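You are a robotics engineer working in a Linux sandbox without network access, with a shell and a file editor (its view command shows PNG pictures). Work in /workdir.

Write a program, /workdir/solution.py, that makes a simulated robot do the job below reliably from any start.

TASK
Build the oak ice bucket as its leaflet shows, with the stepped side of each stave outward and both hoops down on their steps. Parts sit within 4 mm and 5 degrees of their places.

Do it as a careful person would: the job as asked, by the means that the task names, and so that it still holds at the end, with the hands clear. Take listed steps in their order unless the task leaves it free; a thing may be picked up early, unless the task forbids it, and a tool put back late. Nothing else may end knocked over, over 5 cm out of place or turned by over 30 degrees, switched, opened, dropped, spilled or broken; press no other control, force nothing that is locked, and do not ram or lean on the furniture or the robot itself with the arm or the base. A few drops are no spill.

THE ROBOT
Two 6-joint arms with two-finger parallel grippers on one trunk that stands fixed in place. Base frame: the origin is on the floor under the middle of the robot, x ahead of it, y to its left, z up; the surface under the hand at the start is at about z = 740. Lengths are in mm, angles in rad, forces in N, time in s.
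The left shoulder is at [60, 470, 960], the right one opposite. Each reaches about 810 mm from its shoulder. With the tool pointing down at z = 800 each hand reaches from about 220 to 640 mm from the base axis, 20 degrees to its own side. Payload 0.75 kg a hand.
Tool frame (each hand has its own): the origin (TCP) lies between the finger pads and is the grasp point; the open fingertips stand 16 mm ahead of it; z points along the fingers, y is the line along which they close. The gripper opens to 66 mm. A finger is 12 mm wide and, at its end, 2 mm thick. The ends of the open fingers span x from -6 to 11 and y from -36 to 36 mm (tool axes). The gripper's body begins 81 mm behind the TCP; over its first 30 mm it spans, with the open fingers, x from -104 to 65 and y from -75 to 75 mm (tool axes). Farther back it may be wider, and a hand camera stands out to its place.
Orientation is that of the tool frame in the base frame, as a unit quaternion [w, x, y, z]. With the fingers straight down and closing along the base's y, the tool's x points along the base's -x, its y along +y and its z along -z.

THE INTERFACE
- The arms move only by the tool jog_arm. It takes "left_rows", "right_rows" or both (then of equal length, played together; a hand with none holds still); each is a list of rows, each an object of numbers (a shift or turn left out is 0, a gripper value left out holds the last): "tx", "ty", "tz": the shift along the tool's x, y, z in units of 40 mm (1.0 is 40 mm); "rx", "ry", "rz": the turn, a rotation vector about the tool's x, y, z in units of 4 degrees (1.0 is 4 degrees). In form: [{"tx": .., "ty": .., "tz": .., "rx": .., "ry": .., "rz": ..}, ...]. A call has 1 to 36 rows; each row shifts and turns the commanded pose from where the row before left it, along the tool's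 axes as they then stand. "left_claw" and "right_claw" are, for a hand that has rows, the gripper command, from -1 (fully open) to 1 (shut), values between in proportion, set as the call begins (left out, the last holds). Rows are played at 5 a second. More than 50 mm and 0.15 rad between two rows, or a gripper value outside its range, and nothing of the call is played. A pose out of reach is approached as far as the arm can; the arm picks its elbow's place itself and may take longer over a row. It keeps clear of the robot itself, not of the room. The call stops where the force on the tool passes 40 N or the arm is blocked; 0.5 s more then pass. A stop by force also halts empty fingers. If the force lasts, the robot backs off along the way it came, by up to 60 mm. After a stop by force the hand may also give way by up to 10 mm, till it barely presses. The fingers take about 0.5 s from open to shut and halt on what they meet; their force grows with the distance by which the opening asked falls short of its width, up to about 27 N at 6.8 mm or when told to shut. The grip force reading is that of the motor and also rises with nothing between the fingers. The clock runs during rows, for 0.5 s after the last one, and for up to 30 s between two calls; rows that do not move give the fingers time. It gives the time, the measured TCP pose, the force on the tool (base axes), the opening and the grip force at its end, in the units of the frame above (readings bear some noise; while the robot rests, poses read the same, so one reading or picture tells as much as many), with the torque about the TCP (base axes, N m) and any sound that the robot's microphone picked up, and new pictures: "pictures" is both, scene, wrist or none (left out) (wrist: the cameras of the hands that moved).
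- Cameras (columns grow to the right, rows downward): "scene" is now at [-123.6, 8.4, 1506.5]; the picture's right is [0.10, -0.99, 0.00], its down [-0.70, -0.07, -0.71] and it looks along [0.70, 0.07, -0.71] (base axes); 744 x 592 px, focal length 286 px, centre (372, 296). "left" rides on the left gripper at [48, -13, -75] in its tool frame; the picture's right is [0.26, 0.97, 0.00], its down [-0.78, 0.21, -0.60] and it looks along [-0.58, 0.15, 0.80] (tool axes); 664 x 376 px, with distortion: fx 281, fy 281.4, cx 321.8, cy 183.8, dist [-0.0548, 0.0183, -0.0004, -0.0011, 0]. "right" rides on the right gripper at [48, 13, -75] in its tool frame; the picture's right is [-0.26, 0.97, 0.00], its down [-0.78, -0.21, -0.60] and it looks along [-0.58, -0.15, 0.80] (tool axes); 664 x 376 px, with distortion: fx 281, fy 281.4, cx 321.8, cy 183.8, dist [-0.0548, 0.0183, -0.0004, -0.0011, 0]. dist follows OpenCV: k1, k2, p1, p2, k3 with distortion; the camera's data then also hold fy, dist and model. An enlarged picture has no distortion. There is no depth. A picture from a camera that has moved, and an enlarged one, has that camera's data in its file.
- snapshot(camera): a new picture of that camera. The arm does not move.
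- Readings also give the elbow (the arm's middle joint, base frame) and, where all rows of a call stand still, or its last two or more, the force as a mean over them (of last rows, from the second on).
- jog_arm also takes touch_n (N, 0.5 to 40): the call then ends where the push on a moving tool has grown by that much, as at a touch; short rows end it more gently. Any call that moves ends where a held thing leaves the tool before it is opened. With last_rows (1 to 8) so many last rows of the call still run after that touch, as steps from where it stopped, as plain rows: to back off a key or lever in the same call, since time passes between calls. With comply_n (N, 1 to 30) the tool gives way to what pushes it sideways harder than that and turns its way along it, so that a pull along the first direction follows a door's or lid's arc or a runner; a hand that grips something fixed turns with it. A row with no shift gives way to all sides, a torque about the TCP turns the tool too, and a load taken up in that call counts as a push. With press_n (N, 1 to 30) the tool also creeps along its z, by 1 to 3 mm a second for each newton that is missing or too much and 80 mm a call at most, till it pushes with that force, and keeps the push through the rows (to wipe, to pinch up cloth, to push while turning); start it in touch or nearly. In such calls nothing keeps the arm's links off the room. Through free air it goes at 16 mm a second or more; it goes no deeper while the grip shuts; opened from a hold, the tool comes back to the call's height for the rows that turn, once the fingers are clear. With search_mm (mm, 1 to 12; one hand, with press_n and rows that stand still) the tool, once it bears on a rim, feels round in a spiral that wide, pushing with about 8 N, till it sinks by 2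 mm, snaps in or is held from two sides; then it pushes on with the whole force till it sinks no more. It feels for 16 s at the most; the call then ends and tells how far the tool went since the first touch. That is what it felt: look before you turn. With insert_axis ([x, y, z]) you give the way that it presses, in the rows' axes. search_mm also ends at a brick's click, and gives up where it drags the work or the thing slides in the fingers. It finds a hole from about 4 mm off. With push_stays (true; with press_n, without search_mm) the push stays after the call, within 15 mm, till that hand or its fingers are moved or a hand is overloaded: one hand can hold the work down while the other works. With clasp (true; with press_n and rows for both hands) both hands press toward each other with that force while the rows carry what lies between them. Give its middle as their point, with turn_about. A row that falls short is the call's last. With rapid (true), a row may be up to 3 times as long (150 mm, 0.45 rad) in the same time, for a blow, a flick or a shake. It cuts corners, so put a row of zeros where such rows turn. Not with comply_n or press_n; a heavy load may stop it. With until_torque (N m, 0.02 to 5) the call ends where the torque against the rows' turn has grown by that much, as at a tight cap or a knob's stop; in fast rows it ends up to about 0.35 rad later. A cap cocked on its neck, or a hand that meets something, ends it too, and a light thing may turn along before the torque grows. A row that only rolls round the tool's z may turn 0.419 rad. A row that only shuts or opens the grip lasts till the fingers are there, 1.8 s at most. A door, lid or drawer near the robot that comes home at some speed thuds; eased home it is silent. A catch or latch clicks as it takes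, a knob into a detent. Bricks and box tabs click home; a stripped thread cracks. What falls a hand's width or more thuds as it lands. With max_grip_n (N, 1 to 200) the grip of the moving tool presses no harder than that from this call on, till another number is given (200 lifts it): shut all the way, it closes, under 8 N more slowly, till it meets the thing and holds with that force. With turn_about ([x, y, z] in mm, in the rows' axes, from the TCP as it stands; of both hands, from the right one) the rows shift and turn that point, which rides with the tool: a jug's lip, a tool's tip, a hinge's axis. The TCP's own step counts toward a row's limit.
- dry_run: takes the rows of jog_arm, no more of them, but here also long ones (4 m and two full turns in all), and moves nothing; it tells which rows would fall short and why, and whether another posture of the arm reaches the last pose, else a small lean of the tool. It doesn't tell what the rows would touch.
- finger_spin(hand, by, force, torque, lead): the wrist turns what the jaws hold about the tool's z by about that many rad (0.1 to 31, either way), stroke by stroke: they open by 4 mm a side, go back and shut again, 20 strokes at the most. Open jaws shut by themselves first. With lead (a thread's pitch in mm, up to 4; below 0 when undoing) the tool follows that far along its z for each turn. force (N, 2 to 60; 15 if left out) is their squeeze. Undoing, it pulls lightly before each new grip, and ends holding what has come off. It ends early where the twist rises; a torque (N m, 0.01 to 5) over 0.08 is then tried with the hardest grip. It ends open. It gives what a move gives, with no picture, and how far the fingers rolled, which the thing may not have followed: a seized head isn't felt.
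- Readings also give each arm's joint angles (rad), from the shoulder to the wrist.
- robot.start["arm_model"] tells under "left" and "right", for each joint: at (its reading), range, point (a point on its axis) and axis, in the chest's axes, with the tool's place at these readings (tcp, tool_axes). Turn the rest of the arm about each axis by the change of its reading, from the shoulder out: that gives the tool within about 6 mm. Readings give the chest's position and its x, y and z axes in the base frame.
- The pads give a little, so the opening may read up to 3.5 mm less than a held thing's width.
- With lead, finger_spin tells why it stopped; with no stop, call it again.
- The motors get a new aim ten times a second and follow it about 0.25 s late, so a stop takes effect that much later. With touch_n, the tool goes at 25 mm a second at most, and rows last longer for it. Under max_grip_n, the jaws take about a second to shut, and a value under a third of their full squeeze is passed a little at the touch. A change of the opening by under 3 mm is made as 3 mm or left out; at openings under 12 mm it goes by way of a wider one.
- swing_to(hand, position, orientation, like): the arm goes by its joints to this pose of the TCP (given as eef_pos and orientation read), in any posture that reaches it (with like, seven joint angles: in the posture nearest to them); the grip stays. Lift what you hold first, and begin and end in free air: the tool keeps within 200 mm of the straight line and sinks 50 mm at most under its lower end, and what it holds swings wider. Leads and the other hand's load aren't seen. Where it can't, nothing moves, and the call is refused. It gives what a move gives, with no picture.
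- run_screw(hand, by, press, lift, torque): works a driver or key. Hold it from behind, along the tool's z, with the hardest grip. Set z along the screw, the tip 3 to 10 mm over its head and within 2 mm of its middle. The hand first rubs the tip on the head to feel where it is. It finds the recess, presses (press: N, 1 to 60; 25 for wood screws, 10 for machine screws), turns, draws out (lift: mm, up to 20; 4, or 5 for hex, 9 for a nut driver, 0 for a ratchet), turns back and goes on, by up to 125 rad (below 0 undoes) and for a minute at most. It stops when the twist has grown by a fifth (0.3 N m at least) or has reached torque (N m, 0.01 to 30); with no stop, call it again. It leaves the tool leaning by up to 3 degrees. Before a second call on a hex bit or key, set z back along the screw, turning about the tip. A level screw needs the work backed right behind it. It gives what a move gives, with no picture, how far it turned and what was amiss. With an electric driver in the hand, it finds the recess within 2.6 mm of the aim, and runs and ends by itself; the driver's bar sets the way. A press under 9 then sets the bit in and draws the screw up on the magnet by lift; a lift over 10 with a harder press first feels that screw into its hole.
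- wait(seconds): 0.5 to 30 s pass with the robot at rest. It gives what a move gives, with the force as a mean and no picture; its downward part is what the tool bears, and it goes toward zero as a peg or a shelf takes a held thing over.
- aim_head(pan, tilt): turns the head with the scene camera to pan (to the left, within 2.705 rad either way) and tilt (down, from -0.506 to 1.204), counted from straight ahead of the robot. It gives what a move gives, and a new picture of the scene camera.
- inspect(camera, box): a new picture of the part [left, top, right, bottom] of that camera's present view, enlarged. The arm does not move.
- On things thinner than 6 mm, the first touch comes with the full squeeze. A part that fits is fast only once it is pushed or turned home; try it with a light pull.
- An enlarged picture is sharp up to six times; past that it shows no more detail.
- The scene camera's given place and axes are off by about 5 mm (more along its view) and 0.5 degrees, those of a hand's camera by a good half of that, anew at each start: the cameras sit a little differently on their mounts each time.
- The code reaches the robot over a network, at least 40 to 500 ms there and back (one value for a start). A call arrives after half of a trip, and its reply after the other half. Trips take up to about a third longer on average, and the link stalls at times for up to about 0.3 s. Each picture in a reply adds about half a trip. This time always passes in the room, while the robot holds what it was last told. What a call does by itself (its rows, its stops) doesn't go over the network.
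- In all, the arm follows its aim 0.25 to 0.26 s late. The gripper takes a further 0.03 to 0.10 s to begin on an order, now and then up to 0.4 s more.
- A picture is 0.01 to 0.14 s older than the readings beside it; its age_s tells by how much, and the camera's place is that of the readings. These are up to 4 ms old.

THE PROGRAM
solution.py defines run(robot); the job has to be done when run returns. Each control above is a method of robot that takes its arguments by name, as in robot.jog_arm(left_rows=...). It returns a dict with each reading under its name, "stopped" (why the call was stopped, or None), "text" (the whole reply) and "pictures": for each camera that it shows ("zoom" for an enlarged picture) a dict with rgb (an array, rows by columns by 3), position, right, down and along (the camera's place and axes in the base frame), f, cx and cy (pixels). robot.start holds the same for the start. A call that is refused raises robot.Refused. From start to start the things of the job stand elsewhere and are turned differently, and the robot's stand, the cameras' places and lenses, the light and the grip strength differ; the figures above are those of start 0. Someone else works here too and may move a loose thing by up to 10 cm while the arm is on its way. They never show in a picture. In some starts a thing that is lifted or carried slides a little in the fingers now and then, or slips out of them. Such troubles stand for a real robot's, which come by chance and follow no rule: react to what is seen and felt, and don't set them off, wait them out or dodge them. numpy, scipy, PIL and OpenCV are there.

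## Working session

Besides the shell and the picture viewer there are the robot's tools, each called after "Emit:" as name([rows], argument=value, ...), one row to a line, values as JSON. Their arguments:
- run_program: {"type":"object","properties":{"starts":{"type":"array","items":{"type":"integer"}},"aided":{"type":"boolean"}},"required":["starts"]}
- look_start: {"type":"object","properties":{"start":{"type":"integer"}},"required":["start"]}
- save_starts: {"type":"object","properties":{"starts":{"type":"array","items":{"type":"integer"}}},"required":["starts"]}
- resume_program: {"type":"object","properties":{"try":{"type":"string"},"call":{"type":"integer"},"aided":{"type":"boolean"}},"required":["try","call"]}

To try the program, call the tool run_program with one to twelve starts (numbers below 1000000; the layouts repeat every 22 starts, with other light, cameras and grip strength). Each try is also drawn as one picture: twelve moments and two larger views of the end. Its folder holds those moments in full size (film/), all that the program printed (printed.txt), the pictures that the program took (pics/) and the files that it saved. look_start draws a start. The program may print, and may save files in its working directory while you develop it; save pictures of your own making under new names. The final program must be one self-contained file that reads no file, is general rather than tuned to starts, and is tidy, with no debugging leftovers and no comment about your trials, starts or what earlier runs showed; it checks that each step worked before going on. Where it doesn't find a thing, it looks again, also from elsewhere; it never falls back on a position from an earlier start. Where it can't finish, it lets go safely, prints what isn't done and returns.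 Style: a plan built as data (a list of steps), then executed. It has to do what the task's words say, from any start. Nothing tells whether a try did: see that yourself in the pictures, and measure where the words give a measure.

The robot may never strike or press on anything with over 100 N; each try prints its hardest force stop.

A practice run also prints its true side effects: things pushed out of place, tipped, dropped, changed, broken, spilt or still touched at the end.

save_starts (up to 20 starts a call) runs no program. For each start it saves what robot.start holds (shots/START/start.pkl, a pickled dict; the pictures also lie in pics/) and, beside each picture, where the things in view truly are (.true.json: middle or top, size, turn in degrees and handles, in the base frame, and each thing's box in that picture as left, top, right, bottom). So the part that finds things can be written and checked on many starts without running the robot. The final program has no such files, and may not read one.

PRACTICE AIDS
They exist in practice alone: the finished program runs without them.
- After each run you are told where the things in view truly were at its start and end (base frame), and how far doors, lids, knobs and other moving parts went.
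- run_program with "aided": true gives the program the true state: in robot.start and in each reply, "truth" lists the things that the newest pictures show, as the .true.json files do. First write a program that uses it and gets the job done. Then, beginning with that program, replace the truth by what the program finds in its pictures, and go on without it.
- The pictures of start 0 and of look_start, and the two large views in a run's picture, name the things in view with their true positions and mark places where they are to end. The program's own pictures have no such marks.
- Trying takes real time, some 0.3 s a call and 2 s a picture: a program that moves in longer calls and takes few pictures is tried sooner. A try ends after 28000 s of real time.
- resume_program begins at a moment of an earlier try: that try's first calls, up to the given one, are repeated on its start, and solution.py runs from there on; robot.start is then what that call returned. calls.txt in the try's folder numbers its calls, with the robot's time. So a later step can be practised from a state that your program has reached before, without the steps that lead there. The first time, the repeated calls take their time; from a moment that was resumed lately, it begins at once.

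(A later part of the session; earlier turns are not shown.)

```bash
cd /workdir; cat src/p30_parts.py; cat src/p55_bench.py
```

```text
from p20_vision import *
# ------------------------------------------------------------------- parts

TABLE_Z = 740.0
TRAY_Z = 748.0
BOTTOM_HEIGHT = 26.0
SLOT_RING = 62.0
SLOTS = 12
STAVE_HALF = 62.0
SHOULDER = -48.2
STAVE_TOP = 110.2
STAVE_BACK = 58.95
STAVE_WEDGE = np.radians(14.7)
STAVE_PROFILE = [(71.9, SHOULDER), (71.9, -30.1), (69.0, -30.1), (69.0, 29.9),
                 (66.0, 29.9), (66.0, 58.0), (63.5, STAVE_HALF)]
TENON = (-8.75, 8.75), (-3.25, 3.25), (-STAVE_HALF, SHOULDER)


def box_edges(x, y, z):
    round_trip = [[x[0], y[0]], [x[1], y[0]], [x[1], y[1]], [x[0], y[1]], [x[0], y[0]]]
    return ([([p + [h] for p in round_trip], None) for h in z]
            + [([p + [z[0]], p + [z[1]]], None) for p in round_trip[:4]])


def stave_solid(pieces=4):
    """x runs across the stave, y to its stepped side, z from the tenon to the top."""
    def point(radius, side, z):
        return [radius * np.sin(side * STAVE_WEDGE), radius * np.cos(side * STAVE_WEDGE) - SLOT_RING, z]

    def arc(radius, z):
        return [point(radius, side, z) for side in np.linspace(-1, 1, pieces + 1)]

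    def back(z):
        return [point(STAVE_BACK, side, z) for side in (-1, 1)]

    rim = STAVE_PROFILE + [(STAVE_BACK, STAVE_HALF), (STAVE_BACK, SHOULDER), STAVE_PROFILE[0]]
    lines = [(arc(*p), None) for p in STAVE_PROFILE] + [(back(z), None) for z in (STAVE_HALF, SHOULDER)]
    lines += [([point(r, side, z) for r, z in rim], None) for side in (-1, 1)] + box_edges(*TENON)
    lines += [(back(STAVE_PROFILE[n][1]), (0, -1, 0, 0.2, 2)) for n in (2, 4)]
    hulls = [corners(*TENON)]
    for n in (0, 2, 4):
        for side in (-0.67, -0.33, 0, 0.33, 0.67):
            grazing = np.sin(side * STAVE_WEDGE), np.cos(side * STAVE_WEDGE), 0, -0.043, 0.043
            lines.append(([point(r, side, z) for r, z in STAVE_PROFILE[n:n + 2]], grazing))
        section = [(STAVE_PROFILE[n][0], SHOULDER)] + STAVE_PROFILE[n + 1:n + 3]
        hulls.append(sum((arc(*p) for p in section), []) + back(SHOULDER) + back(section[-1][1]))
    return lines, hulls


def long_edges(lines, hulls):
    return [([a, b], window) for points, window in lines for a, b in itertools.pairwise(points)
            if norm(np.subtract(a, b)) > 6], hulls


def bottom_solid():
    """The origin is the middle of the top face; slot 0 lies along x."""
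    slot = np.array(box_edges((SLOT_RING - 3.65, SLOT_RING + 3.65), (-9.25, 9.25), (0, 0))[0][0])
    lines = [(slot @ rot_z(k * 2 * np.pi / SLOTS).T, None) for k in range(SLOTS)]
    wood, foot = [(73.5, 0), (73.5, -16)], [(76, -16), (76, -BOTTOM_HEIGHT)]
    return (lines + [(ring(*r), None) for r in wood + foot],
            [np.concatenate([ring(*r) for r in rings]) for rings in (wood, foot)])


def rack_solid():
    """The origin is on the table under the rack's middle; the rails run along y."""
    boxes = [((-109, 109), (-108.5, 108.5), (0, 10))]
    boxes += [((x, x + 10.4), (-105, 105), (10, 24)) for row in (-75, 0, 75) for x in (row - 14, row + 3.6)]
    return [box_edges(*box)[1] for box in boxes], [corners(*box) for box in boxes]


def circle(radius, z, facing=0):
    """A level circle's lines: all round, or where a wall that faces out (1) or in (-1) shows them."""
    return [([a, b], (*facing * unit((a + b) * [1, 1, 0]), 0.03, 2) if facing else None)
            for a, b in itertools.pairwise(ring(radius, z, 72 if radius > 20 else 20))]


def wall_solid(inner, outer, low, high):
    """A round wall's upright outlines, and its pieces."""
    lines = [([p + low * UP, p + high * UP], (*unit(p), -0.08, 0.08)) for p in ring(outer, 0, 39)[1:]]
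    edges = np.stack([ring(radius, z, 20) for radius in (inner + 0.5, outer + 0.5) for z in (0, high)], 1)
    return lines, [np.r_[a, b] for a, b in itertools.pairwise(edges)]


def hoop_shape(inner, outer):
    """The origin is the middle of the lower end."""
    lines, hulls = wall_solid(inner, outer, 0, 18)
    rims = circle(outer, 18) + circle(inner, 18) + circle(outer, 0, 1) + circle(inner, 0, -1)
    return Shape(rims + lines, hulls, step=7.0, hiding=[])


def liner_shape():
    """The origin is the middle of the base, whose edge is bevelled."""
    lines, hulls = wall_solid(52, 55, 3, 108)
    rims = [(55, 108), (52, 108), (55, 3), (52, 0)]
    return Shape([line for rim in rims for line in circle(*rim)] + lines, hulls + [drum((0, 0), 52, 0, 3, 20)],
                 step=7.0, hiding=[np.concatenate([ring(*rim, 24) for rim in rims])])


def lid_shape():
    """The origin is under the plug, on which the lid rests."""
    lines = circle(66, 16) + circle(66, 8, 1) + circle(10, 42.5) + circle(13, 39) + circle(12.5, 31, 1)
    hulls = [drum((0, 0), *size, 20) for size in ((66, 8, 16), (51, 0, 8), (13, 16, 42.5))]
    return Shape(lines, hulls, step=7.0, hiding=[])


@dataclass(eq=False)
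class Round:
    """A round part: its circles as (radius, z), the height of its place over the bottom, and how to hold it.

    The fingers meet it at `grip` (radius, z), reach `depth` past that, and then stand `width` apart.
    """
    name: str
    shape: Shape
    circles: list
    place: float
    grip: tuple
    depth: float
    width: float

    def __post_init__(self):
        self.points = surface(self.shape.hulls, 5.0)


def hoop(name, inner, outer, place, depth):
    return Round(name, hoop_shape(inner, outer), [(inner, 18), (outer, 18), (outer, 0)], place,
                 ((inner + outer) / 2, 18), depth, outer - inner)


BLACK_HOOP = hoop("black hoop", 69.5, 72.5, 18, 11)
BRASS_HOOP = hoop("brass hoop", 66.5, 69.5, 78, 10)
LINER = Round("steel liner", liner_shape(), [(52, 108), (55, 108), (55, 3)], 0, (53.5, 108), 18, 3)
LID = Round("lid", lid_shape(), [(66, 16), (10, 42.5), (13, 39)], 100.5, (0, 36), 12, 26)
ROUNDS = [BLACK_HOOP, BRASS_HOOP, LINER, LID]
RACK = Shape(*rack_solid(), step=12.0)
STAVE = Shape(*stave_solid(), merge=1.3)
STAVE_SKETCH = Shape(*long_edges(*stave_solid(2)), step=13.0, merge=2.5)
BOTTOM = Shape(*bottom_solid(), step=6.0)


def seat(bottom, slot):
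    """The pose of a stave that is home in this slot."""
    return bottom @ frame(rot_z(slot * 2 * np.pi / SLOTS - np.pi / 2)) @ shift(0, SLOT_RING, -SHOULDER)


def round_centres(view, circles, z, count, axis=UP, cell=2.0):
    """Likely origins, at height z, of a part whose circles (radius, height) lie about this axis; best first."""
    votes, corner = np.zeros((int(800 / cell), int(1500 / cell)), np.float32), np.array([100.0, -750.0])
    ahead = view.place + view.normal[:, ::-1] * [-1, 1]
    at = view.on_plane(view.place, z)
    weight = view.clear * view.weight * np.minimum(norm(view.on_plane(ahead, z) - at), 2)
    rays = view.rays(view.place)
    across = np.cross(rays, view.rays(ahead))
    inward = unit(across - np.outer(across @ axis, axis))
    for (radius, height), sense in itertools.product(circles, (-1, 1)):
        onward = sense * radius * inward - height * axis
        origins = at + onward - rays * onward[:, 2:] / np.minimum(rays[:, 2:], -1e-3)
        spot = np.rint((origins[:, :2] - corner) / cell).astype(int)
        inside = ((spot >= 0) & (spot < votes.shape)).all(1)
        np.add.at(votes, tuple(spot[inside].T), weight[inside])
    votes = cv2.GaussianBlur(votes, (0, 0), 1.5) - cv2.GaussianBlur(votes, (0, 0), 5)
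    peaks = np.argwhere((votes == cv2.dilate(votes, np.ones((9, 9)))) & (votes > 0))
    best = peaks[np.argsort(-votes[tuple(peaks.T)])[:count]]
    return np.c_[best * cell + corner, np.full(len(best), z)]


def slot_spots(view, scale):
    """Pixels at the middles of small dark patches."""
    grey = cv2.GaussianBlur(np.float32(view.rgb).mean(2), (0, 0), 1)
    around = cv2.morphologyEx(grey, cv2.MORPH_CLOSE, np.ones((int(12 * scale) | 1,) * 2))
    _, _, stats, middles = cv2.connectedComponentsWithStats(np.uint8((grey < 0.65 * around) & ~view.hidden))
    area = stats[:, cv2.CC_STAT_AREA] / scale ** 2
    return middles[(area > 20) & (area < 260)]


def on_slot_spots(view, centre):
    """The bottom's pose from the dark patches that form a ring about this point, or None."""
    spots = slot_spots(view, max(0.3, view.scale(centre)))
    out = (view.on_plane(spots, centre[2]) - centre).T
    near = np.abs(np.hypot(out[0], out[1]) - SLOT_RING) < 12
    if near.sum() < 6:
        return None
    pitch = 2 * np.pi / SLOTS
    angles = heading(out[:, near])
    yaw = np.angle(np.exp(1j * SLOTS * angles).sum()) / SLOTS
    slots = ring(SLOT_RING, 0, SLOTS)[np.rint((angles - yaw) / pitch).astype(int) % SLOTS]
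    guess = frame(rot_z(yaw), centre)
    return nudge(guess, adjust(lambda x: view.project(apply(nudge(guess, x), slots)) - spots[near],
                               np.array([20, 20, 20, 0.1, 0.1, 0.1]), (20, 8, 4, 2, 2)))


def find_bottom(view):
    """The bottom's pose and score, in a view whose own pose may be some degrees off."""
    circles = [(73.5, 0), (SLOT_RING + 3.65, 0), (SLOT_RING - 3.65, 0)]
    guesses = [on_slot_spots(view, centre) for centre in round_centres(view, circles, TABLE_Z + BOTTOM_HEIGHT, 6)]
    fits = [fit([view], BOTTOM, guess, [1.5, 1.5, 3, 0.02, 0.02, 0.01]) for guess in guesses if guess is not None]
    return max(fits, key=lambda found: found[1], default=(None, 0))


def shade_fits(view, part, T):
    """Tells the hoops apart, which are much alike in shape: whether one at this pose is as dark as it should be."""
    if part not in (BLACK_HOOP, BRASS_HOOP):
        return True
    grey, pixels = view.rgb.mean(2), np.rint(view.project(apply(T, ring(part.grip[0], 9)))).astype(int)
    x, y = pixels[((pixels >= 0) & (pixels < [view.width, view.height])).all(1)].T
    shades = grey[y, x][~view.hidden[y, x]]
    return len(shades) > 15 and (np.median(shades) < 0.4 * np.percentile(grey, 80)) == (part is BLACK_HOOP)


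def find_rounds(view, parts):
    """The pose of each of these round parts that the view shows standing on the tray or the table."""
    fits = []
    for part, z in itertools.product(parts, (TRAY_Z, TABLE_Z)):
        poses = [shift(*centre) @ shift(dx, dy) for centre in round_centres(view, part.circles, z, 6)
                 for dx in (-3, 0, 3) for dy in (-3, 0, 3)]
        poses = refine([view], part.shape, np.array(poses), freedom=LEVEL)
        fits += [(points, part, T) for points, T in zip(score([view], part.shape, poses), poses)]
    found = {}
    for points, part, T in sorted(fits, key=lambda entry: -entry[0]):
        free = part.name not in found and all(norm((T - P)[:2, 3]) > 90 for P in found.values())
        if points > 150 and free and shade_fits(view, part, T):
            found[part.name] = T
    return found


def leaning_guesses(view, part):
    """Rough poses of a round part, tipped any way, on the table or as high as the bucket."""
    outer, poses = max(radius for radius, _ in part.circles), []
    for turn, lean, rise in SHUFFLER.uniform((-np.pi, 0, -50), (np.pi, 1.6, 110), (300, 3)):
        R = rot(lean * rot_z(turn)[0])
        centres = round_centres(view, part.circles, TRAY_Z + max(0, rise) + outer * np.sin(lean), 5, R[:, 2], 4.0)
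        poses += [frame(R, centre) for centre in centres]
    poses = refine([view], part.shape, np.array(poses), (8, 6, 4, 3, 2, 1.2, 0.8), ROUGH)
    return poses[np.argsort(-score([view], part.shape, poses, 0.8))[:100]]


def find_leaning(views, part, ground):
    """The pose of a round part that has fallen and lies aslant, or None; `ground` tells how high it can rest."""
    poses = np.concatenate([leaning_guesses(view, part) for view in views])
    poses = refine(views, part.shape, poses, (6, 4, 3) + FINE, ROUGH)
    scores = sum(score([view], part.shape, refine([view], part.shape, poses, freedom=CLOSE)) for view in views)
    for points, T in sorted(zip(scores, poses), key=lambda entry: -entry[0]):
        if (points > 150 * np.sqrt(len(views)) and any(shade_fits(view, part, T) for view in views)
                and TABLE_Z - 8 < apply(T, part.points)[:, 2].min() < ground(T)):
            return T
    return None
from p50_grips import *
# ---------------------------------------------------- keeping track of things

BOTTOM_POINTS = surface(BOTTOM.hulls, 5.0)
HEAD_AIMS = [(0.1, 0.8), (-0.15, 0.75), (0.35, 0.85)]
SIDE_VIEWS = [(-0.2, 0, 1), (-0.3, -0.7, 1), (-0.6, 0.3, 1)]


class Bench:
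    """Where the things on the table are, as last seen."""

    def __init__(self):
        self.bottom = None
        self.rack = None
        self.filled = frozenset()
        self.mounted = []
        self.rounds = {}
        self.homes = {}
        self.staves = []
        self.vacated = []
        self.misses = []
        self.failed_grips = []
        self.surveys = 0
        self.front = np.inf
        self.order = None

    def bucket(self, but=None):
        """The bucket as far as it is built, but for one slot's stave, about the bottom's origin."""
        return Assembly([(BOTTOM, np.eye(4), 1.0)]
                        + [(STAVE, seat(np.eye(4), slot), 0.3) for slot in self.filled - {but}]
                        + [(part.shape, shift(z=part.place), 0.5) for part in self.mounted])

    def at_bucket(self, T):
        return norm((T - self.bottom)[:2, 3]) < 110

    def ground(self, T):
        return self.bottom[2, 3] + STAVE_TOP + 8 if self.at_bucket(T) else TRAY_Z + 22

    def besides_bucket(self, views):
        bucket = self.bucket()
        return [view.besides(bucket, self.bottom) for view in views]

    def bucket_points(self):
        points = [BOTTOM_POINTS] + [apply(seat(np.eye(4), slot), STAVE_POINTS) for slot in self.filled]
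        return apply(self.bottom, np.concatenate(points + [part.points + part.place * UP for part in self.mounted]))

    def furnishings(self, but=None):
        """Points on the rack and on the round parts that wait on the tray."""
        points = [apply(self.rounds[part.name], part.points) for part in ROUNDS
                  if part.name in self.rounds and part is not but]
        return np.float32(np.concatenate(points + [apply(self.rack, RACK_POINTS)]))

    def cloud(self, but=None):
        """Points on everything but one loose stave or round part."""
        points = [apply(S, STAVE_POINTS) for S, _ in self.staves if S is not but]
        back = wall(CLEAR_X, self.vacated + [apply(S, STAVE_BODY.vertices) for S, _ in self.staves])
        return np.float32(np.concatenate(points + [self.furnishings(but), self.bucket_points(), back]))

    def doubt(self, S, points):
        """What it costs to go for a stave that was seen with this score."""
        return max(0, 330 - points) / 30 + 4 * np.sqrt(sum(norm(S[:3, 3] - spot) < 30 for spot in self.misses))

    def forget(self, S):
        self.staves = [stave for stave in self.staves if stave[0] is not S]


def parked(arm):
    return arm.easiest(frame(DOWN, (300, 540 * arm.side, 1100)))


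def vantage(arm, target, way, distance, cloud):
    """A posture from which the hand's camera sees the target from about this way and distance."""
    rng = np.random.default_rng(0)
    for spread in (0.1, 0.2, 0.35, 0.6):
        eyes = target + distance * unit(unit(way) + rng.normal(size=(10, 3)) * spread)
        found = viewpoints(arm, target, eyes, cloud, CLEAR_Z)
        if found:
            return min(found, key=lambda q: np.abs(q - parked(arm)).max())
    return parked(arm)


def survey_spot(bench):
    """Where to look for staves: about the surest one, or else over the table in turn."""
    likely = [S[:3, 3] for S, points in sorted(bench.staves, key=lambda stave: bench.doubt(*stave))
              if bench.doubt(S, points) < 5]
    if likely:
        return np.r_[np.mean(near(np.array(likely), likely[0], 220), 0)[:2], TABLE_Z + 20]
    rack, bucket = bench.rack[:2, 3], bench.bottom[:2, 3]
    spots = [rack, rack + (-110, 90), rack + (70, -170), bucket, rack + (70, 130), rack + (-120, -100),
             bucket + (60, -170)]
    return np.r_[spots[bench.surveys % len(spots)], TABLE_Z + 20]


def overlook(arm, spot):
    return vantage(arm, spot, (0, 0.8, 1), 410, wall(CLEAR_X - 30))


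def rest(rig, bench, arm):
    """Takes an arm out of the other's way; if it can, the left one waits where it overlooks the staves."""
    aside = arm.side * bench.bottom[1, 3] + 240
    goal = overlook(arm, survey_spot(bench)) if arm.name == "left" and len(bench.filled) < SLOTS else None
    if goal is None or forward(arm.side, goal)[1, 3] < aside:
        goal = arm.easiest(frame(DOWN, (310, max(330, aside) * arm.side, 1040)))
    rig.travel(arm, goal, bench.cloud(), TABLE_Z + 40)


def clear_hands(rig, bench):
    """Takes both arms to rest; one that finds the other in its way goes after it."""
    for arm in rig.arms.values():
        with contextlib.suppress(NoWay):
            rest(rig, bench, arm)
    for arm in rig.arms.values():
        rest(rig, bench, arm)


def wide_look(rig, arm, spot):
    across = rig.camera(arm.name).pose[:3, 0]
    return rig.look(arm.name, [spot - 280 * across, spot + 280 * across])


def survey(rig, bench):
    """Finds the rack and the loose staves, from the head and from two places of the left hand."""
    arm, spot = rig.left, survey_spot(bench)
    rig.travel(arm, overlook(arm, spot), bench.cloud(), TABLE_Z + 40)
    views = [rig.look("scene", drum(spot, 270, TABLE_Z, TABLE_Z + 60)), wide_look(rig, arm, spot)]
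    way = SIDE_VIEWS[bench.surveys % len(SIDE_VIEWS)]
    rig.travel(arm, vantage(arm, spot, way, 400, wall(CLEAR_X - 30)), bench.cloud(), CLEAR_Z)
    views.append(wide_look(rig, arm, spot))
    bench.surveys += 1
    if norm(spot - bench.rack[:3, 3]) < 170:
        bench.rack = find_rack(views, bench.rack)
    views = bench.besides_bucket([view.besides(RACK, bench.rack) for view in views])
    found = find_staves(views, lambda points: norm(points - spot) < 330,
                        np.float32(np.r_[bench.furnishings(), bench.bucket_points()]), [S for S, _ in bench.staves])
    found = [(S, points) for S, points in found if norm(S[:3, 3] - spot) < 400]
    bench.staves = found + [(S, min(points, 250)) for S, points in bench.staves
                            if points > 200 and norm(S[:3, 3] - spot) > 200
                            and all(norm((S - P)[:3, 3]) > 30 for P, _ in found)]


def bucket_in(view, bench, hulls=(), spread=2.0):
    """The bucket's pose in a view, close to where it is known to be, and the share of it that shows."""
    bucket = bench.bucket()
    view = view.behind(bucket.placed(bench.bottom) + list(hulls))
    T, _ = fit([view], bucket, bench.bottom, np.array([1, 1, 1, 0, 0, 0.006]) * spread, 8, 1, CLOSE)
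    return T, support([view], bucket, T)


def find_bucket(rig, bench):
    """Follows the bucket, should it have been pushed or moved."""
    bucket = bench.bucket()
    for radius in (110, 230):
        view = rig.look("scene", drum(bench.bottom[:3, 3], radius, TABLE_Z, TABLE_Z + 140))
        guess = bench.bottom
        if radius > 110:
            x, y, z = guess[:3, 3]
            grid = itertools.product(np.arange(-140, 141, 5), np.arange(-140, 141, 5), np.radians([-10, 0, 10]))
            poses = np.array([frame(rot_z(yaw) @ guess[:3, :3], (x + dx, y + dy, z)) for dx, dy, yaw in grid])
            guess = search([view], BOTTOM, poses, LEVEL)
            poses = np.array([guess @ frame(rot_z(yaw)) for yaw in np.radians(range(0, 360, 6))])
            guess = search([view], bucket, poses, LEVEL, 20)
        view = view.behind(bucket.placed(guess))
        T, _ = fit([view], bucket, guess, [3, 3, 0, 0, 0, 0.03], 12, 1, LEVEL)
        if support([view], bucket, T) > 0.35:
            bench.bottom = T
            view = view.besides(bucket, T)
            bench.filled |= {slot for slot in SlotOrder.next_slots(bench.filled)
                             if support([view.behind(STAVE.placed(seat(T, slot)))], STAVE, seat(T, slot)) > 0.52}
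            return
    raise Trouble("the bucket is not to be seen")


def aligned_views(rig, bench, arm, points, cameras=("scene",)):
    """The hand's view and those of other cameras, each set right by the bucket in it; and the tool's pose."""
    load = arm.load.placed(arm.pose @ arm.held) if arm.load else []
    points = np.r_[points, drum(bench.bottom[:3, 3], 78, TABLE_Z + 10, bench.bottom[2, 3])]
    views, tool = [], arm.pose
    for name in (arm.name, *cameras):
        view = rig.look(name, points)
        T, share = bucket_in(view, bench, load)
        if share > 0.33:
            views.append(view.moved(bench.bottom @ inv(T)))
            if name == arm.name:
                tool = views[0].pose @ inv(arm.mount)
    if not views:
        raise Trouble("the bucket is not where it was")
    return views, tool


# ------------------------------------------------------------ getting ready

def learn_arms(rig, bench):
    """Shows the bottom to both hand cameras from many postures, which tells where the hands truly are."""
    for arm in rig.arms.values():
        arm.offset = np.zeros(6)
        rig.anchor(arm, arm.joints)
    rig.follow({arm: joint_way(arm.side, arm.goal, parked(arm)) for arm in rig.arms.values()})
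    for aim in HEAD_AIMS:
        rig.turn_head(*aim)
        rough, _ = find_bottom(rig.look("scene", drum((490, 10), 260, TABLE_Z, TABLE_Z + 30)))
        if rough is not None:
            scene = rig.look("scene", drum(rough[:3, 3], 100, TABLE_Z, TABLE_Z + 30))
            seen, points = find_bottom(scene)
            if points > 400:
                break
    else:
        raise Trouble("the bucket's bottom is not to be seen")
    guess = frame(rot_z(heading(seen[:, 0])), (*seen[:2, 3], TABLE_Z + BOTTOM_HEIGHT))
    sightings = []
    for arm in rig.arms.values():
        for q in telling_postures(arm, guess[:3, 3], 8):
            rig.travel(arm, q, wall(CLEAR_X - 30), CLEAR_Z)
            view = rig.look(arm.name, drum(guess[:3, 3], 105, TABLE_Z, TABLE_Z + 50))
            T, points = find_bottom(view)
            if points > 600:
                sightings.append((arm, arm.reading, view.given, inv(view.pose) @ T))
        rig.travel(arm, parked(arm), wall(CLEAR_X - 30), CLEAR_Z)
        if sum(owner is arm for owner, *_ in sightings) < 5:
            raise Trouble(f"the {arm.name} hand's camera saw the bottom too seldom")
    bench.bottom, misfits = calibrate(sightings, guess)
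    for arm in rig.arms.values():
        arm.goal = arm.goal + arm.offset
    if np.sort(misfits)[-3] > 8:
        raise Trouble("the pictures of the bottom do not agree")
    slots = np.round((heading(bench.bottom[:, 0]) - heading(seen[:, 0])) * SLOTS / (2 * np.pi))
    seen = seen @ frame(rot_z(slots * 2 * np.pi / SLOTS))
    rig.head_error = inv(scene.given) @ bench.bottom @ inv(seen) @ scene.pose


def find_parts(rig, bench):
    """Finds the rack, the staves, the hoops, the liner and the lid."""
    x, y, _ = bench.bottom[:3, 3]
    bench.rack = find_rack([rig.look("scene", drum((510, 270), 280, TABLE_Z, TABLE_Z + 60))])
    for radius in (300, 240, 380):
        missing = [part for part in ROUNDS if part.name not in bench.rounds]
        if missing:
            view = rig.look("scene", drum((480, y - 290), radius, TABLE_Z, TABLE_Z + 60))
            bench.rounds.update(find_rounds(view, missing))
    bench.front = min([x] + [T[0, 3] for T in bench.rounds.values()])
    survey(rig, bench)
    if len(bench.staves) < SLOTS:
        survey(rig, bench)
```

```bash
cd /workdir; cat src/p65_bottom.py; cat src/p40_robot.py; cat dev/build.py
```

```text
from p60_staves import *
# ---------------------------------------------- bringing the bottom in reach

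YAWS = [frame(rot_z(yaw)) for yaw in np.arange(24) * np.pi / 12]


def resting_poses(bench, arm, body):
    """Tool poses that lay the load on the table, on the rack or where it waited, as (cost, pose)."""
    spots = itertools.product(np.arange(bench.front, 600, 35), np.arange(bench.bottom[1, 3], bench.rack[1, 3] + 90, 35))
    for spot, turn, tilt in itertools.product(spots, YAWS[::3], (0, 0.4, -0.4, 0.75)):
        on_rack = np.abs(apply(inv(bench.rack), (*spot, 0))[:2]).max() < 60
        T = turn @ frame(rot_y(tilt) @ DOWN)
        T[:3, 3] = *spot - (T @ arm.held)[:2, 3], TABLE_Z + 24 * on_rack + 2 - body.height(T)
        S = T @ arm.held
        yield (S[2, 3] - TABLE_Z - 24 * on_rack) / 6 + on_rack + shelter(bench, S) / 2, T
    for part, home in bench.homes.items():
        if part.shape is arm.load:
            yield from ((-10, shift(z=2) @ home @ turn @ inv(arm.held)) for turn in YAWS)


def put_down(rig, bench, arm, spared=()):
    """Lays what the hand holds on a free spot, away from the spared points."""
    cloud = np.float32(np.r_[bench.cloud(), np.reshape(spared, (-1, 3))])
    body, best, least = Body(arm.hulls()), None, np.inf
    options = [(cost + effort(arm, [T, shift(z=60) @ T]), T) for cost, T in resting_poses(bench, arm, body)]
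    for cost, T in sorted(options, key=lambda option: option[0]):
        if cost >= least:
            break
        room = body.gap(shift(z=3) @ T, cloud[cloud[:, 2] > body.height(T) - 1], 25)
        if room > 3 and cost + (25 - room) / 2 < least:
            best, least = T, cost + (25 - room) / 2
    if best is None:
        raise Trouble(f"there is no room to lay down what the {arm.name} hand holds")
    rig.travel(arm, arm.solve(shift(z=60) @ best, arm.easiest(best)), cloud)
    rig.approach(arm, best, UP, (20, 0))
    if arm.load is STAVE:
        bench.staves.append((arm.pose @ arm.held, 300))
    bench.rounds.update({part.name: arm.pose @ arm.held for part in ROUNDS if part.shape is arm.load})
    let_go(rig, arm, arm.width + 16, -arm.pose[:3, 2] * STAND_OFF)


def lane(bench):
    """The bottom's way to where both arms reach all its slots, as points; and the loose staves on it."""
    start, best = bench.bottom[:2, 3], None
    rack = cKDTree(apply(bench.rack, RACK_POINTS)[:, :2])
    tray = cKDTree(np.concatenate([np.linspace(A[:2, 3], B[:2, 3], 12) for A in bench.rounds.values()
                                   for B in bench.rounds.values()] or [[[0, -900]]]))
    staves = [(S, cKDTree(apply(S, STAVE_POINTS[::7])[:, :2])) for S, points in bench.staves if points > 260]
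    nearest = min(max(bench.front - 10, 385), start[0])
    for end in itertools.product(np.linspace(nearest, start[0], 8), start[1] + np.arange(-30, 61, 10)):
        way = np.linspace(start, end, 12)
        blocking = [S for S, edge in staves if edge.query(way[1:])[0].min() < min(88, edge.query(start)[0] - 1)]
        cost = (max(0, end[0] - 400) / 14) ** 1.5 + abs(end[1] - start[1]) / 20 + 4 * len(blocking)
        cost += 3 * (norm(way[-1] - start) > 1) + 100 * (1 < norm(way[-1] - start) < 25)
        for things, room in ((rack, 105), (tray, 180)):
            cost += max(0, min(room, things.query(start)[0]) - things.query(way)[0].min())
        if best is None or cost < best[0]:
            best = cost, way, blocking
    return best[1:]


def rim_grip(rig, bench, travel):
    """An arm and a tool pose with one finger in a slot and one outside the rim, to pull the bottom by."""
    options, cloud = [], bench.cloud()
    cloud = cloud[cloud[:, 2] > bench.bottom[2, 3] + 1]
    tilts = np.arange(-3, 4) * 0.14
    for arm, slot, tilt, flip in itertools.product(rig.arms.values(), range(SLOTS), tilts, (0, np.pi)):
        home = seat(bench.bottom, slot)
        T = home @ fingertips_at((0, 9, SHOULDER - 8), tilt, flip)
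        poses = [T, shift(z=60) @ T, shift(*travel) @ T]
        cost = effort(arm, poses) + 6 * (1 - home[:3, 1] @ unit(travel)) + 8 * tilt ** 2
        if cost < 20:
            cost += max(0, 25 - min(hand(arm.side, 16).gap(P, cloud) for P in poses))
            options.append((cost, arm, T))
    if not options:
        raise Trouble("the bottom's rim is out of reach")
    return min(options, key=lambda option: option[0])[1:]


def draw_bottom(rig, bench):
    """Clears the way for the bottom and slides it to where both arms reach its slots."""
    if carrier(rig):
        put_down(rig, bench, carrier(rig))
    for _ in range(8):
        find_bucket(rig, bench)
        way, blocking = lane(bench)
        travel = np.r_[way[-1] - way[0], 0]
        if norm(travel) < 1:
            return
        if blocking:
            grips = [(S, grip) for S in blocking if (grip := choose_grip(rig, bench, S, 16))]
            take_stave(rig, bench, *(grips[0] if grips else choose_stave(rig, bench)))
            if carrier(rig):
                put_down(rig, bench, carrier(rig), [drum(spot, 95, TABLE_Z + 5, TABLE_Z + 30, 40) for spot in way])
            clear_hands(rig, bench)
            continue
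        arm, T = rim_grip(rig, bench, travel)
        rest(rig, bench, rig.other(arm))
        rig.travel(arm, arm.solve(shift(z=60) @ T, arm.easiest(T)), bench.cloud(), opening=16)
        rig.approach(arm, T, UP, (30, 14, 10, 0))
        if shortfall(arm, T) < 4.5:
            rig.grip(arm, 0)
            lag = np.zeros(3)
            for share in np.r_[np.linspace(0, 1, int(norm(travel) / 35) + 2)[1:], 1]:
                if not 3 < arm.width < 13 or rig.straight(arm, shift(*travel * share + lag) @ T, 6, settle=1):
                    break
                lag = np.clip(lag + 0.7 * (travel * share + T[:3, 3] - arm.pose[:3, 3]) * [1, 1, 0], -40, 40)
            bench.bottom = shift(*(arm.pose - T)[:2, 3]) @ bench.bottom
            rig.straight(arm, shift(z=9) @ arm.pose, 5)
            rig.send({arm: between(arm.command, shift(z=25) @ arm.command, 8)}, **arm.claw(13))
        rig.back_off(arm, 50 * UP)
        rest(rig, bench, arm)
    raise Trouble("the bottom could not be brought within reach")
from p35_staves import *
# -------------------------------------------------------------- the robot

DOWN = np.diag([-1.0, 1.0, -1.0])
OPEN = 66.0


class Trouble(Exception):
    """A step did not go as planned."""


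class NoWay(Trouble):
    """An arm finds no free way to a place."""


def finger_hulls(width, margin=0.0):
    """The two fingers in the tool frame, at this opening."""
    m = margin
    finger = np.r_[corners((-4 - m, 8 + m), (-m, 2 + m), (16 + m,)),
                   corners((-22 - m, 21 + m), (-m, 29 + m), (-48, -81))] + [0, width / 2, 0]
    return [finger, finger * [1, -1, 1]]


def body_hulls(side):
    """The hand without its fingers, in the tool frame: rail, cameras and wrist."""
    return [corners((-22, 22), (-64, 64), (-106, -78)),
            corners((-106, -22), (-23, 23), (-142, -90)),
            corners((22, 66), (-13 * side - 14, -13 * side + 14), (-104, -68)),
            corners((-32, 32), (-32, 32), (-225, -106))]


def strain(q):
    """How near a posture is to the arm's limits and to where it loses precision; 0 is easy."""
    margin = np.minimum(q - JOINT_LOW, JOINT_HIGH - q).min()
    terms = [(q[2] - 2.3) / 0.45, (0.75 - q[2]) / 0.35, (0.35 - abs(q[4])) / 0.25, (0.35 - margin) / 0.25,
             (abs(q[3]) - 1.6) / 0.8]
    return sum(max(0, term) ** 2 for term in terms)


class Arm:
    """One arm: its calibration, its friction, where it is and was told to be, and its load.

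    `load` is the shape in its fingers, and `held` that shape's pose in the tool frame.
    """

    def __init__(self, name, start):
        self.name, self.side = name, SIDE[name]
        self.read(start)
        self.offset = np.zeros(6)
        self.given_mount = inv(forward(self.side, self.reading)) @ given_pose(start["pictures"][name])
        self.mount = self.given_mount
        self.command = forward(self.side, self.reading)
        self.goal = self.reading.copy()
        self.trend = np.zeros(6)
        self.bias = np.zeros(6)
        self.load, self.held = None, None
        self.lag = np.radians([0.1, 0.9, 0.4, 0.3, 0.3, 0.35])
        self.sag = np.radians([0, -0.3, -0.1, 0, 0, 0])

    def read(self, reply):
        self.reading = np.delete(np.array(reply[self.name + "_joint angles"], float), 2)
        self.width = reply[self.name + "_grip_width"]
        self.force = np.array(reply[self.name + "_force"])

    @property
    def joints(self):
        return self.reading + self.offset

    @property
    def pose(self):
        return forward(self.side, self.joints)

    def claw(self, opening):
        return {self.name + "_claw": float(np.clip(1 - 2 * opening / OPEN, -1, 1))}

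    def hulls(self, margin=0.0):
        """The hand and its load, in the tool frame."""
        load = self.load.placed(self.held) if self.load else []
        return finger_hulls(self.width, margin) + body_hulls(self.side) + load

    def placed(self):
        """The hand, its load, the upper arm and the forearm, as they stand."""
        tool, points, _ = chain(self.side, self.joints)
        knuckle = corners(*[(-32, 32)] * 3)
        return ([apply(tool, hull) for hull in self.hulls(1.5)]
                + [np.r_[knuckle + points[n], knuckle + points[n + 1]] for n in (1, 2)])

    def points(self):
        return surface(self.placed(), 20)

    def camera_pose(self, reading, given):
        """The true pose of the hand camera; its given pose is finer than the joint readings."""
        fine = inv(forward(self.side, reading) @ self.given_mount) @ given
        return forward(self.side, reading + self.offset) @ self.mount @ fine

    def solve(self, T, like=None):
        return nearest_posture(self.side, T, self.goal if like is None else like)

    def easiest(self, T):
        return min(postures(self.side, T), key=strain, default=None)

    def line(self, q, T, step=12.0):
        """Joint angles along the straight way from q (left out) to the tool pose T, or None."""
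        way = [q]
        for P in between(forward(self.side, q), T, step):
            way.append(self.solve(P, way[-1]))
            if way[-1] is None or np.abs(way[-1] - way[-2]).max() > 0.5:
                return None
        return way[1:]

    def lead(self, q):
        """The commanded pose that brings the joints from the last goal to q, against their friction."""
        self.trend = np.clip(self.trend + (q - self.goal) / 0.002, -1, 1)
        self.goal = q
        extra = self.bias + self.lag * self.trend + self.sag * gravity_torque(self.side, q)
        return forward(self.side, q - self.offset + extra)

    def tool_for_view(self, eye, target, down):
        """The tool pose that shows the target above the fingers, seen from the eye."""
        z = unit(target - eye)
        y = unit(down - z * (z @ down))
        return frame(np.array([np.cross(y, z), y, z]).T @ rot_x(-0.28), eye) @ inv(self.mount)


def row(A, B):
    """The row from pose A toward pose B, rounded as the robot takes it, and the pose it leads to."""
    step = inv(A) @ B
    values = np.r_[step[:3, 3] / 40, rotvec(step[:3, :3]) / np.radians(4)].round(2)
    return (dict(zip(("tx", "ty", "tz", "rx", "ry", "rz"), values.tolist())),
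            A @ frame(rot(values[3:] * np.radians(4)), values[:3] * 40))


def joint_way(side, start, end, step=32.0):
    """Joint angles from start (left out) to end, in steps that suit one row each."""
    count = max(1, int(np.ceil(np.abs(end - start).max() / 0.17)))
    while True:
        way = np.linspace(start, end, count + 1)
        poses = [forward(side, q) for q in way]
        worst = max(max(norm(d[:3]) / step, norm(d[3:]) / 0.11)
                    for d in itertools.starmap(difference, itertools.pairwise(poses)))
        if worst <= 1:
            return list(way[1:])
        count = int(np.ceil(count * worst))


class Rig:
    """The robot, moved and read in true coordinates."""

    def __init__(self, robot):
        self.robot = robot
        self.reply = robot.start
        self.arms = {name: Arm(name, robot.start) for name in SIDE}
        self.left, self.right = self.arms.values()
        self.pictures = dict(robot.start["pictures"])
        self.head_error = np.eye(4)

    def call(self, control, **arguments):
        self.reply = getattr(self.robot, control)(**arguments)
        for arm in self.arms.values():
            arm.read(self.reply)
        for arm in self.arms.values():
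            gone = "left the tool" in str(self.reply["stopped"]) and arm.width < 2.5
            if arm.load and (gone or arm.load in (STAVE, LID.shape) and arm.width < 1.5):
                arm.load = None
                self.resync(arm)
                raise Trouble(f"what the {arm.name} hand held has slipped out")
        return self.reply

    def send(self, commands, settle=2, **options):
        """Plays commanded poses, one list for each arm; gives the reason for a stop, if any."""
        ways = {arm: [P for A, B in itertools.pairwise([arm.command] + poses) for P in between(A, B, 48, 0.145)]
                for arm, poses in commands.items()}
        length = max(map(len, ways.values())) + settle
        for first in range(0, length, 36):
            rows = {arm.name + "_rows": [] for arm in ways}
            for arm, way in ways.items():
                for n in range(first, min(first + 36, length)):
                    values, arm.command = row(arm.command, way[min(n, len(way) - 1)])
                    rows[arm.name + "_rows"].append(values)
            if self.call("jog_arm", **rows, **options)["stopped"]:
                for arm in ways:
                    self.resync(arm)
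                return self.reply["stopped"]
        return None

    def resync(self, arm):
        """After a stop the robot has set its command to where the tool got."""
        arm.goal = arm.joints
        arm.command = forward(arm.side, arm.reading)

    def swing(self, arm, T, like):
        """Commands a nearby pose outright, in the posture with about these joint readings."""
        x, y, z, w = Rotation.from_matrix(T[:3, :3]).as_quat().tolist()
        stopped = self.call("swing_to", hand=arm.name, position=T[:3, 3].tolist(), orientation=[w, x, y, z],
                            like=np.insert(like, 2, 0).tolist())["stopped"]
        arm.command = T
        if stopped:
            self.resync(arm)
        return stopped

    def anchor(self, arm, q):
        """Ends the drift that rows gather."""
        with contextlib.suppress(self.robot.Refused):
            self.swing(arm, arm.lead(q), q - arm.offset)

    def follow(self, ways, **options):
        return self.send({arm: [arm.lead(q) for q in way] for arm, way in ways.items()}, **options)

    def straight(self, arm, T, step=12.0, **options):
        way = arm.line(arm.goal, T, step)
        if way is None:
            raise Trouble("a straight move leaves the arm's reach")
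        return self.follow({arm: way}, **options)

    def approach(self, arm, T, back, stages=(24, 8, 0), **options):
        """Goes to T against the direction `back`; each stage makes up for what the last fell short."""
        for distance in stages:
            arm.bias += np.clip(0.8 * (arm.goal - arm.joints), -0.02, 0.02)
            stopped = self.straight(arm, shift(*back * distance) @ T, 4 + distance / 2, **options)
            if stopped:
                return stopped
        return None

    def other(self, arm):
        return self.right if arm is self.left else self.left

    def route(self, arm, goal, cloud, floor):
        """The joint angles along a way to the goal that keeps clear of the points and over the floor."""
        body, other = Body(arm.hulls()), cKDTree(self.other(arm).points())
        cloud = np.float32(np.r_[cloud, other.data])

        def room(q):
            T, joints, _ = chain(arm.side, q)
            forearm = other.query(np.linspace(joints[2], joints[3], 6))[0].min() - 36
            return min(body.gap(T, cloud), body.height(T) - floor, forearm)

        def raised(q, angle):
            return np.clip(q + np.array([0, -1, 0.3, 0, 0.5, 0]) * angle, JOINT_LOW, JOINT_HIGH)

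        def lifted(q, height):
            T = shift(z=height) @ forward(arm.side, q)
            return (arm.line(q, T, 25) or [raised(q, height / 450)])[-1]

        home = arm.solve(frame(DOWN, (350, 330 * arm.side, 1100)))
        vias = [[]] + [[lifted(arm.goal, a), lifted(goal, b)]
                       for a, b in itertools.product((0, 70, 160), repeat=2)][1:]
        vias += [[lifted(arm.goal, a), home, lifted(goal, a)] for a in (0, 70, 160)]
        needed = min(20, room(arm.goal) - 2, room(goal) - 2)
        best, least = None, np.inf
        for via in vias:
            way = [q for a, b in itertools.pairwise([arm.goal] + via + [goal]) for q in joint_way(arm.side, a, b)]
            if len(way) < least:
                rooms = np.array([room(q) for q in way + [(a + b) / 2 for a, b in itertools.pairwise(way)]])
                cost = len(way) + 0.5 * np.square(1 - rooms / 50).sum() + 10 * max(0, needed - rooms.min())
                if rooms.min() > min(needed, 4) and cost < least:
                    best, least = way, cost
        if best is None:
            raise NoWay(f"the {arm.name} arm finds no free way")
        return best

    def travel(self, arm, goal, cloud, floor=TABLE_Z, opening=None):
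        if goal is None:
            raise Trouble(f"a place is out of the {arm.name} arm's reach")
        if opening is None and np.abs(goal - arm.goal).max() < 0.002:
            return
        way = self.route(arm, goal, cloud, floor)
        arm.bias = np.zeros(6)
        if self.follow({arm: way}, settle=1, **({} if opening is None else arm.claw(opening))):
            raise Trouble(f"the {arm.name} arm was stopped on its way: {self.reply['stopped']}")
        self.anchor(arm, goal)

    def grip(self, arm, opening, settle=4):
        """Opens or shuts the fingers; a stop halts them, so they are then told once more."""
        for _ in range(2):
            if not self.send({arm: [arm.command]}, settle, **arm.claw(opening)):
                return

    def back_off(self, arm, way):
        """Shifts the hand from where it truly is, as far along the way as it reaches."""
        arm.goal, arm.bias = arm.joints, np.zeros(6)
        for share in (1, 0.6, 0.3):
            line = arm.line(arm.goal, shift(*share * way) @ arm.pose, 8)
            if line:
                return self.follow({arm: line}, settle=1)
        return None

    def turn_head(self, pan, tilt):
        self.pictures["scene"] = self.call("aim_head", pan=float(pan), tilt=float(tilt))["pictures"]["scene"]

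    def camera(self, name):
        """The named camera as it stands, with its whole field."""
        picture = self.pictures[name]
        if name == "scene":
            return Camera(picture, given_pose(picture) @ self.head_error)
        return Camera(picture, self.arms[name].pose @ self.arms[name].mount)

    def look(self, name, points, hiders=()):
        """An enlarged view that takes in these points, with the robot and the hiders left out."""
        camera = self.camera(name)
        hiders = list(hiders)
        for arm in self.arms.values():
            hulls = arm.placed()
            hiders += hulls[:2] if arm.name == name else hulls[:6] + hulls[-2:]
        size = np.array([camera.width, camera.height])
        pixels = np.clip(camera.project(points), 0, size)
        half = size / 2 * np.clip((np.ptp(pixels, axis=0) / size).max(), 1 / 6, 1)
        middle = np.clip((pixels.min(0) + pixels.max(0)) / 2, half, size - half)
        box = np.rint(np.r_[middle - half, middle + half]).astype(int).tolist()
        picture = self.robot.inspect(camera=name, box=box)["pictures"]["zoom"]
        if name == "scene":
            return View(picture, given_pose(picture) @ self.head_error, hiders)
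        arm = self.arms[name]
        return View(picture, arm.camera_pose(arm.reading, given_pose(picture)), hiders)
import glob,re,sys
def source():
    parts=[re.sub(r'^from p\d\d_\w+ import \*\n','',open(f).read(),flags=re.M).strip('\n') for f in sorted(glob.glob('/workdir/src/p*.py'))]
    return '\n\n\n'.join(parts)+'\n'
if __name__=='__main__':
    open(sys.argv[1] if len(sys.argv)>1 else '/workdir/solution.py','w').write(source())
```

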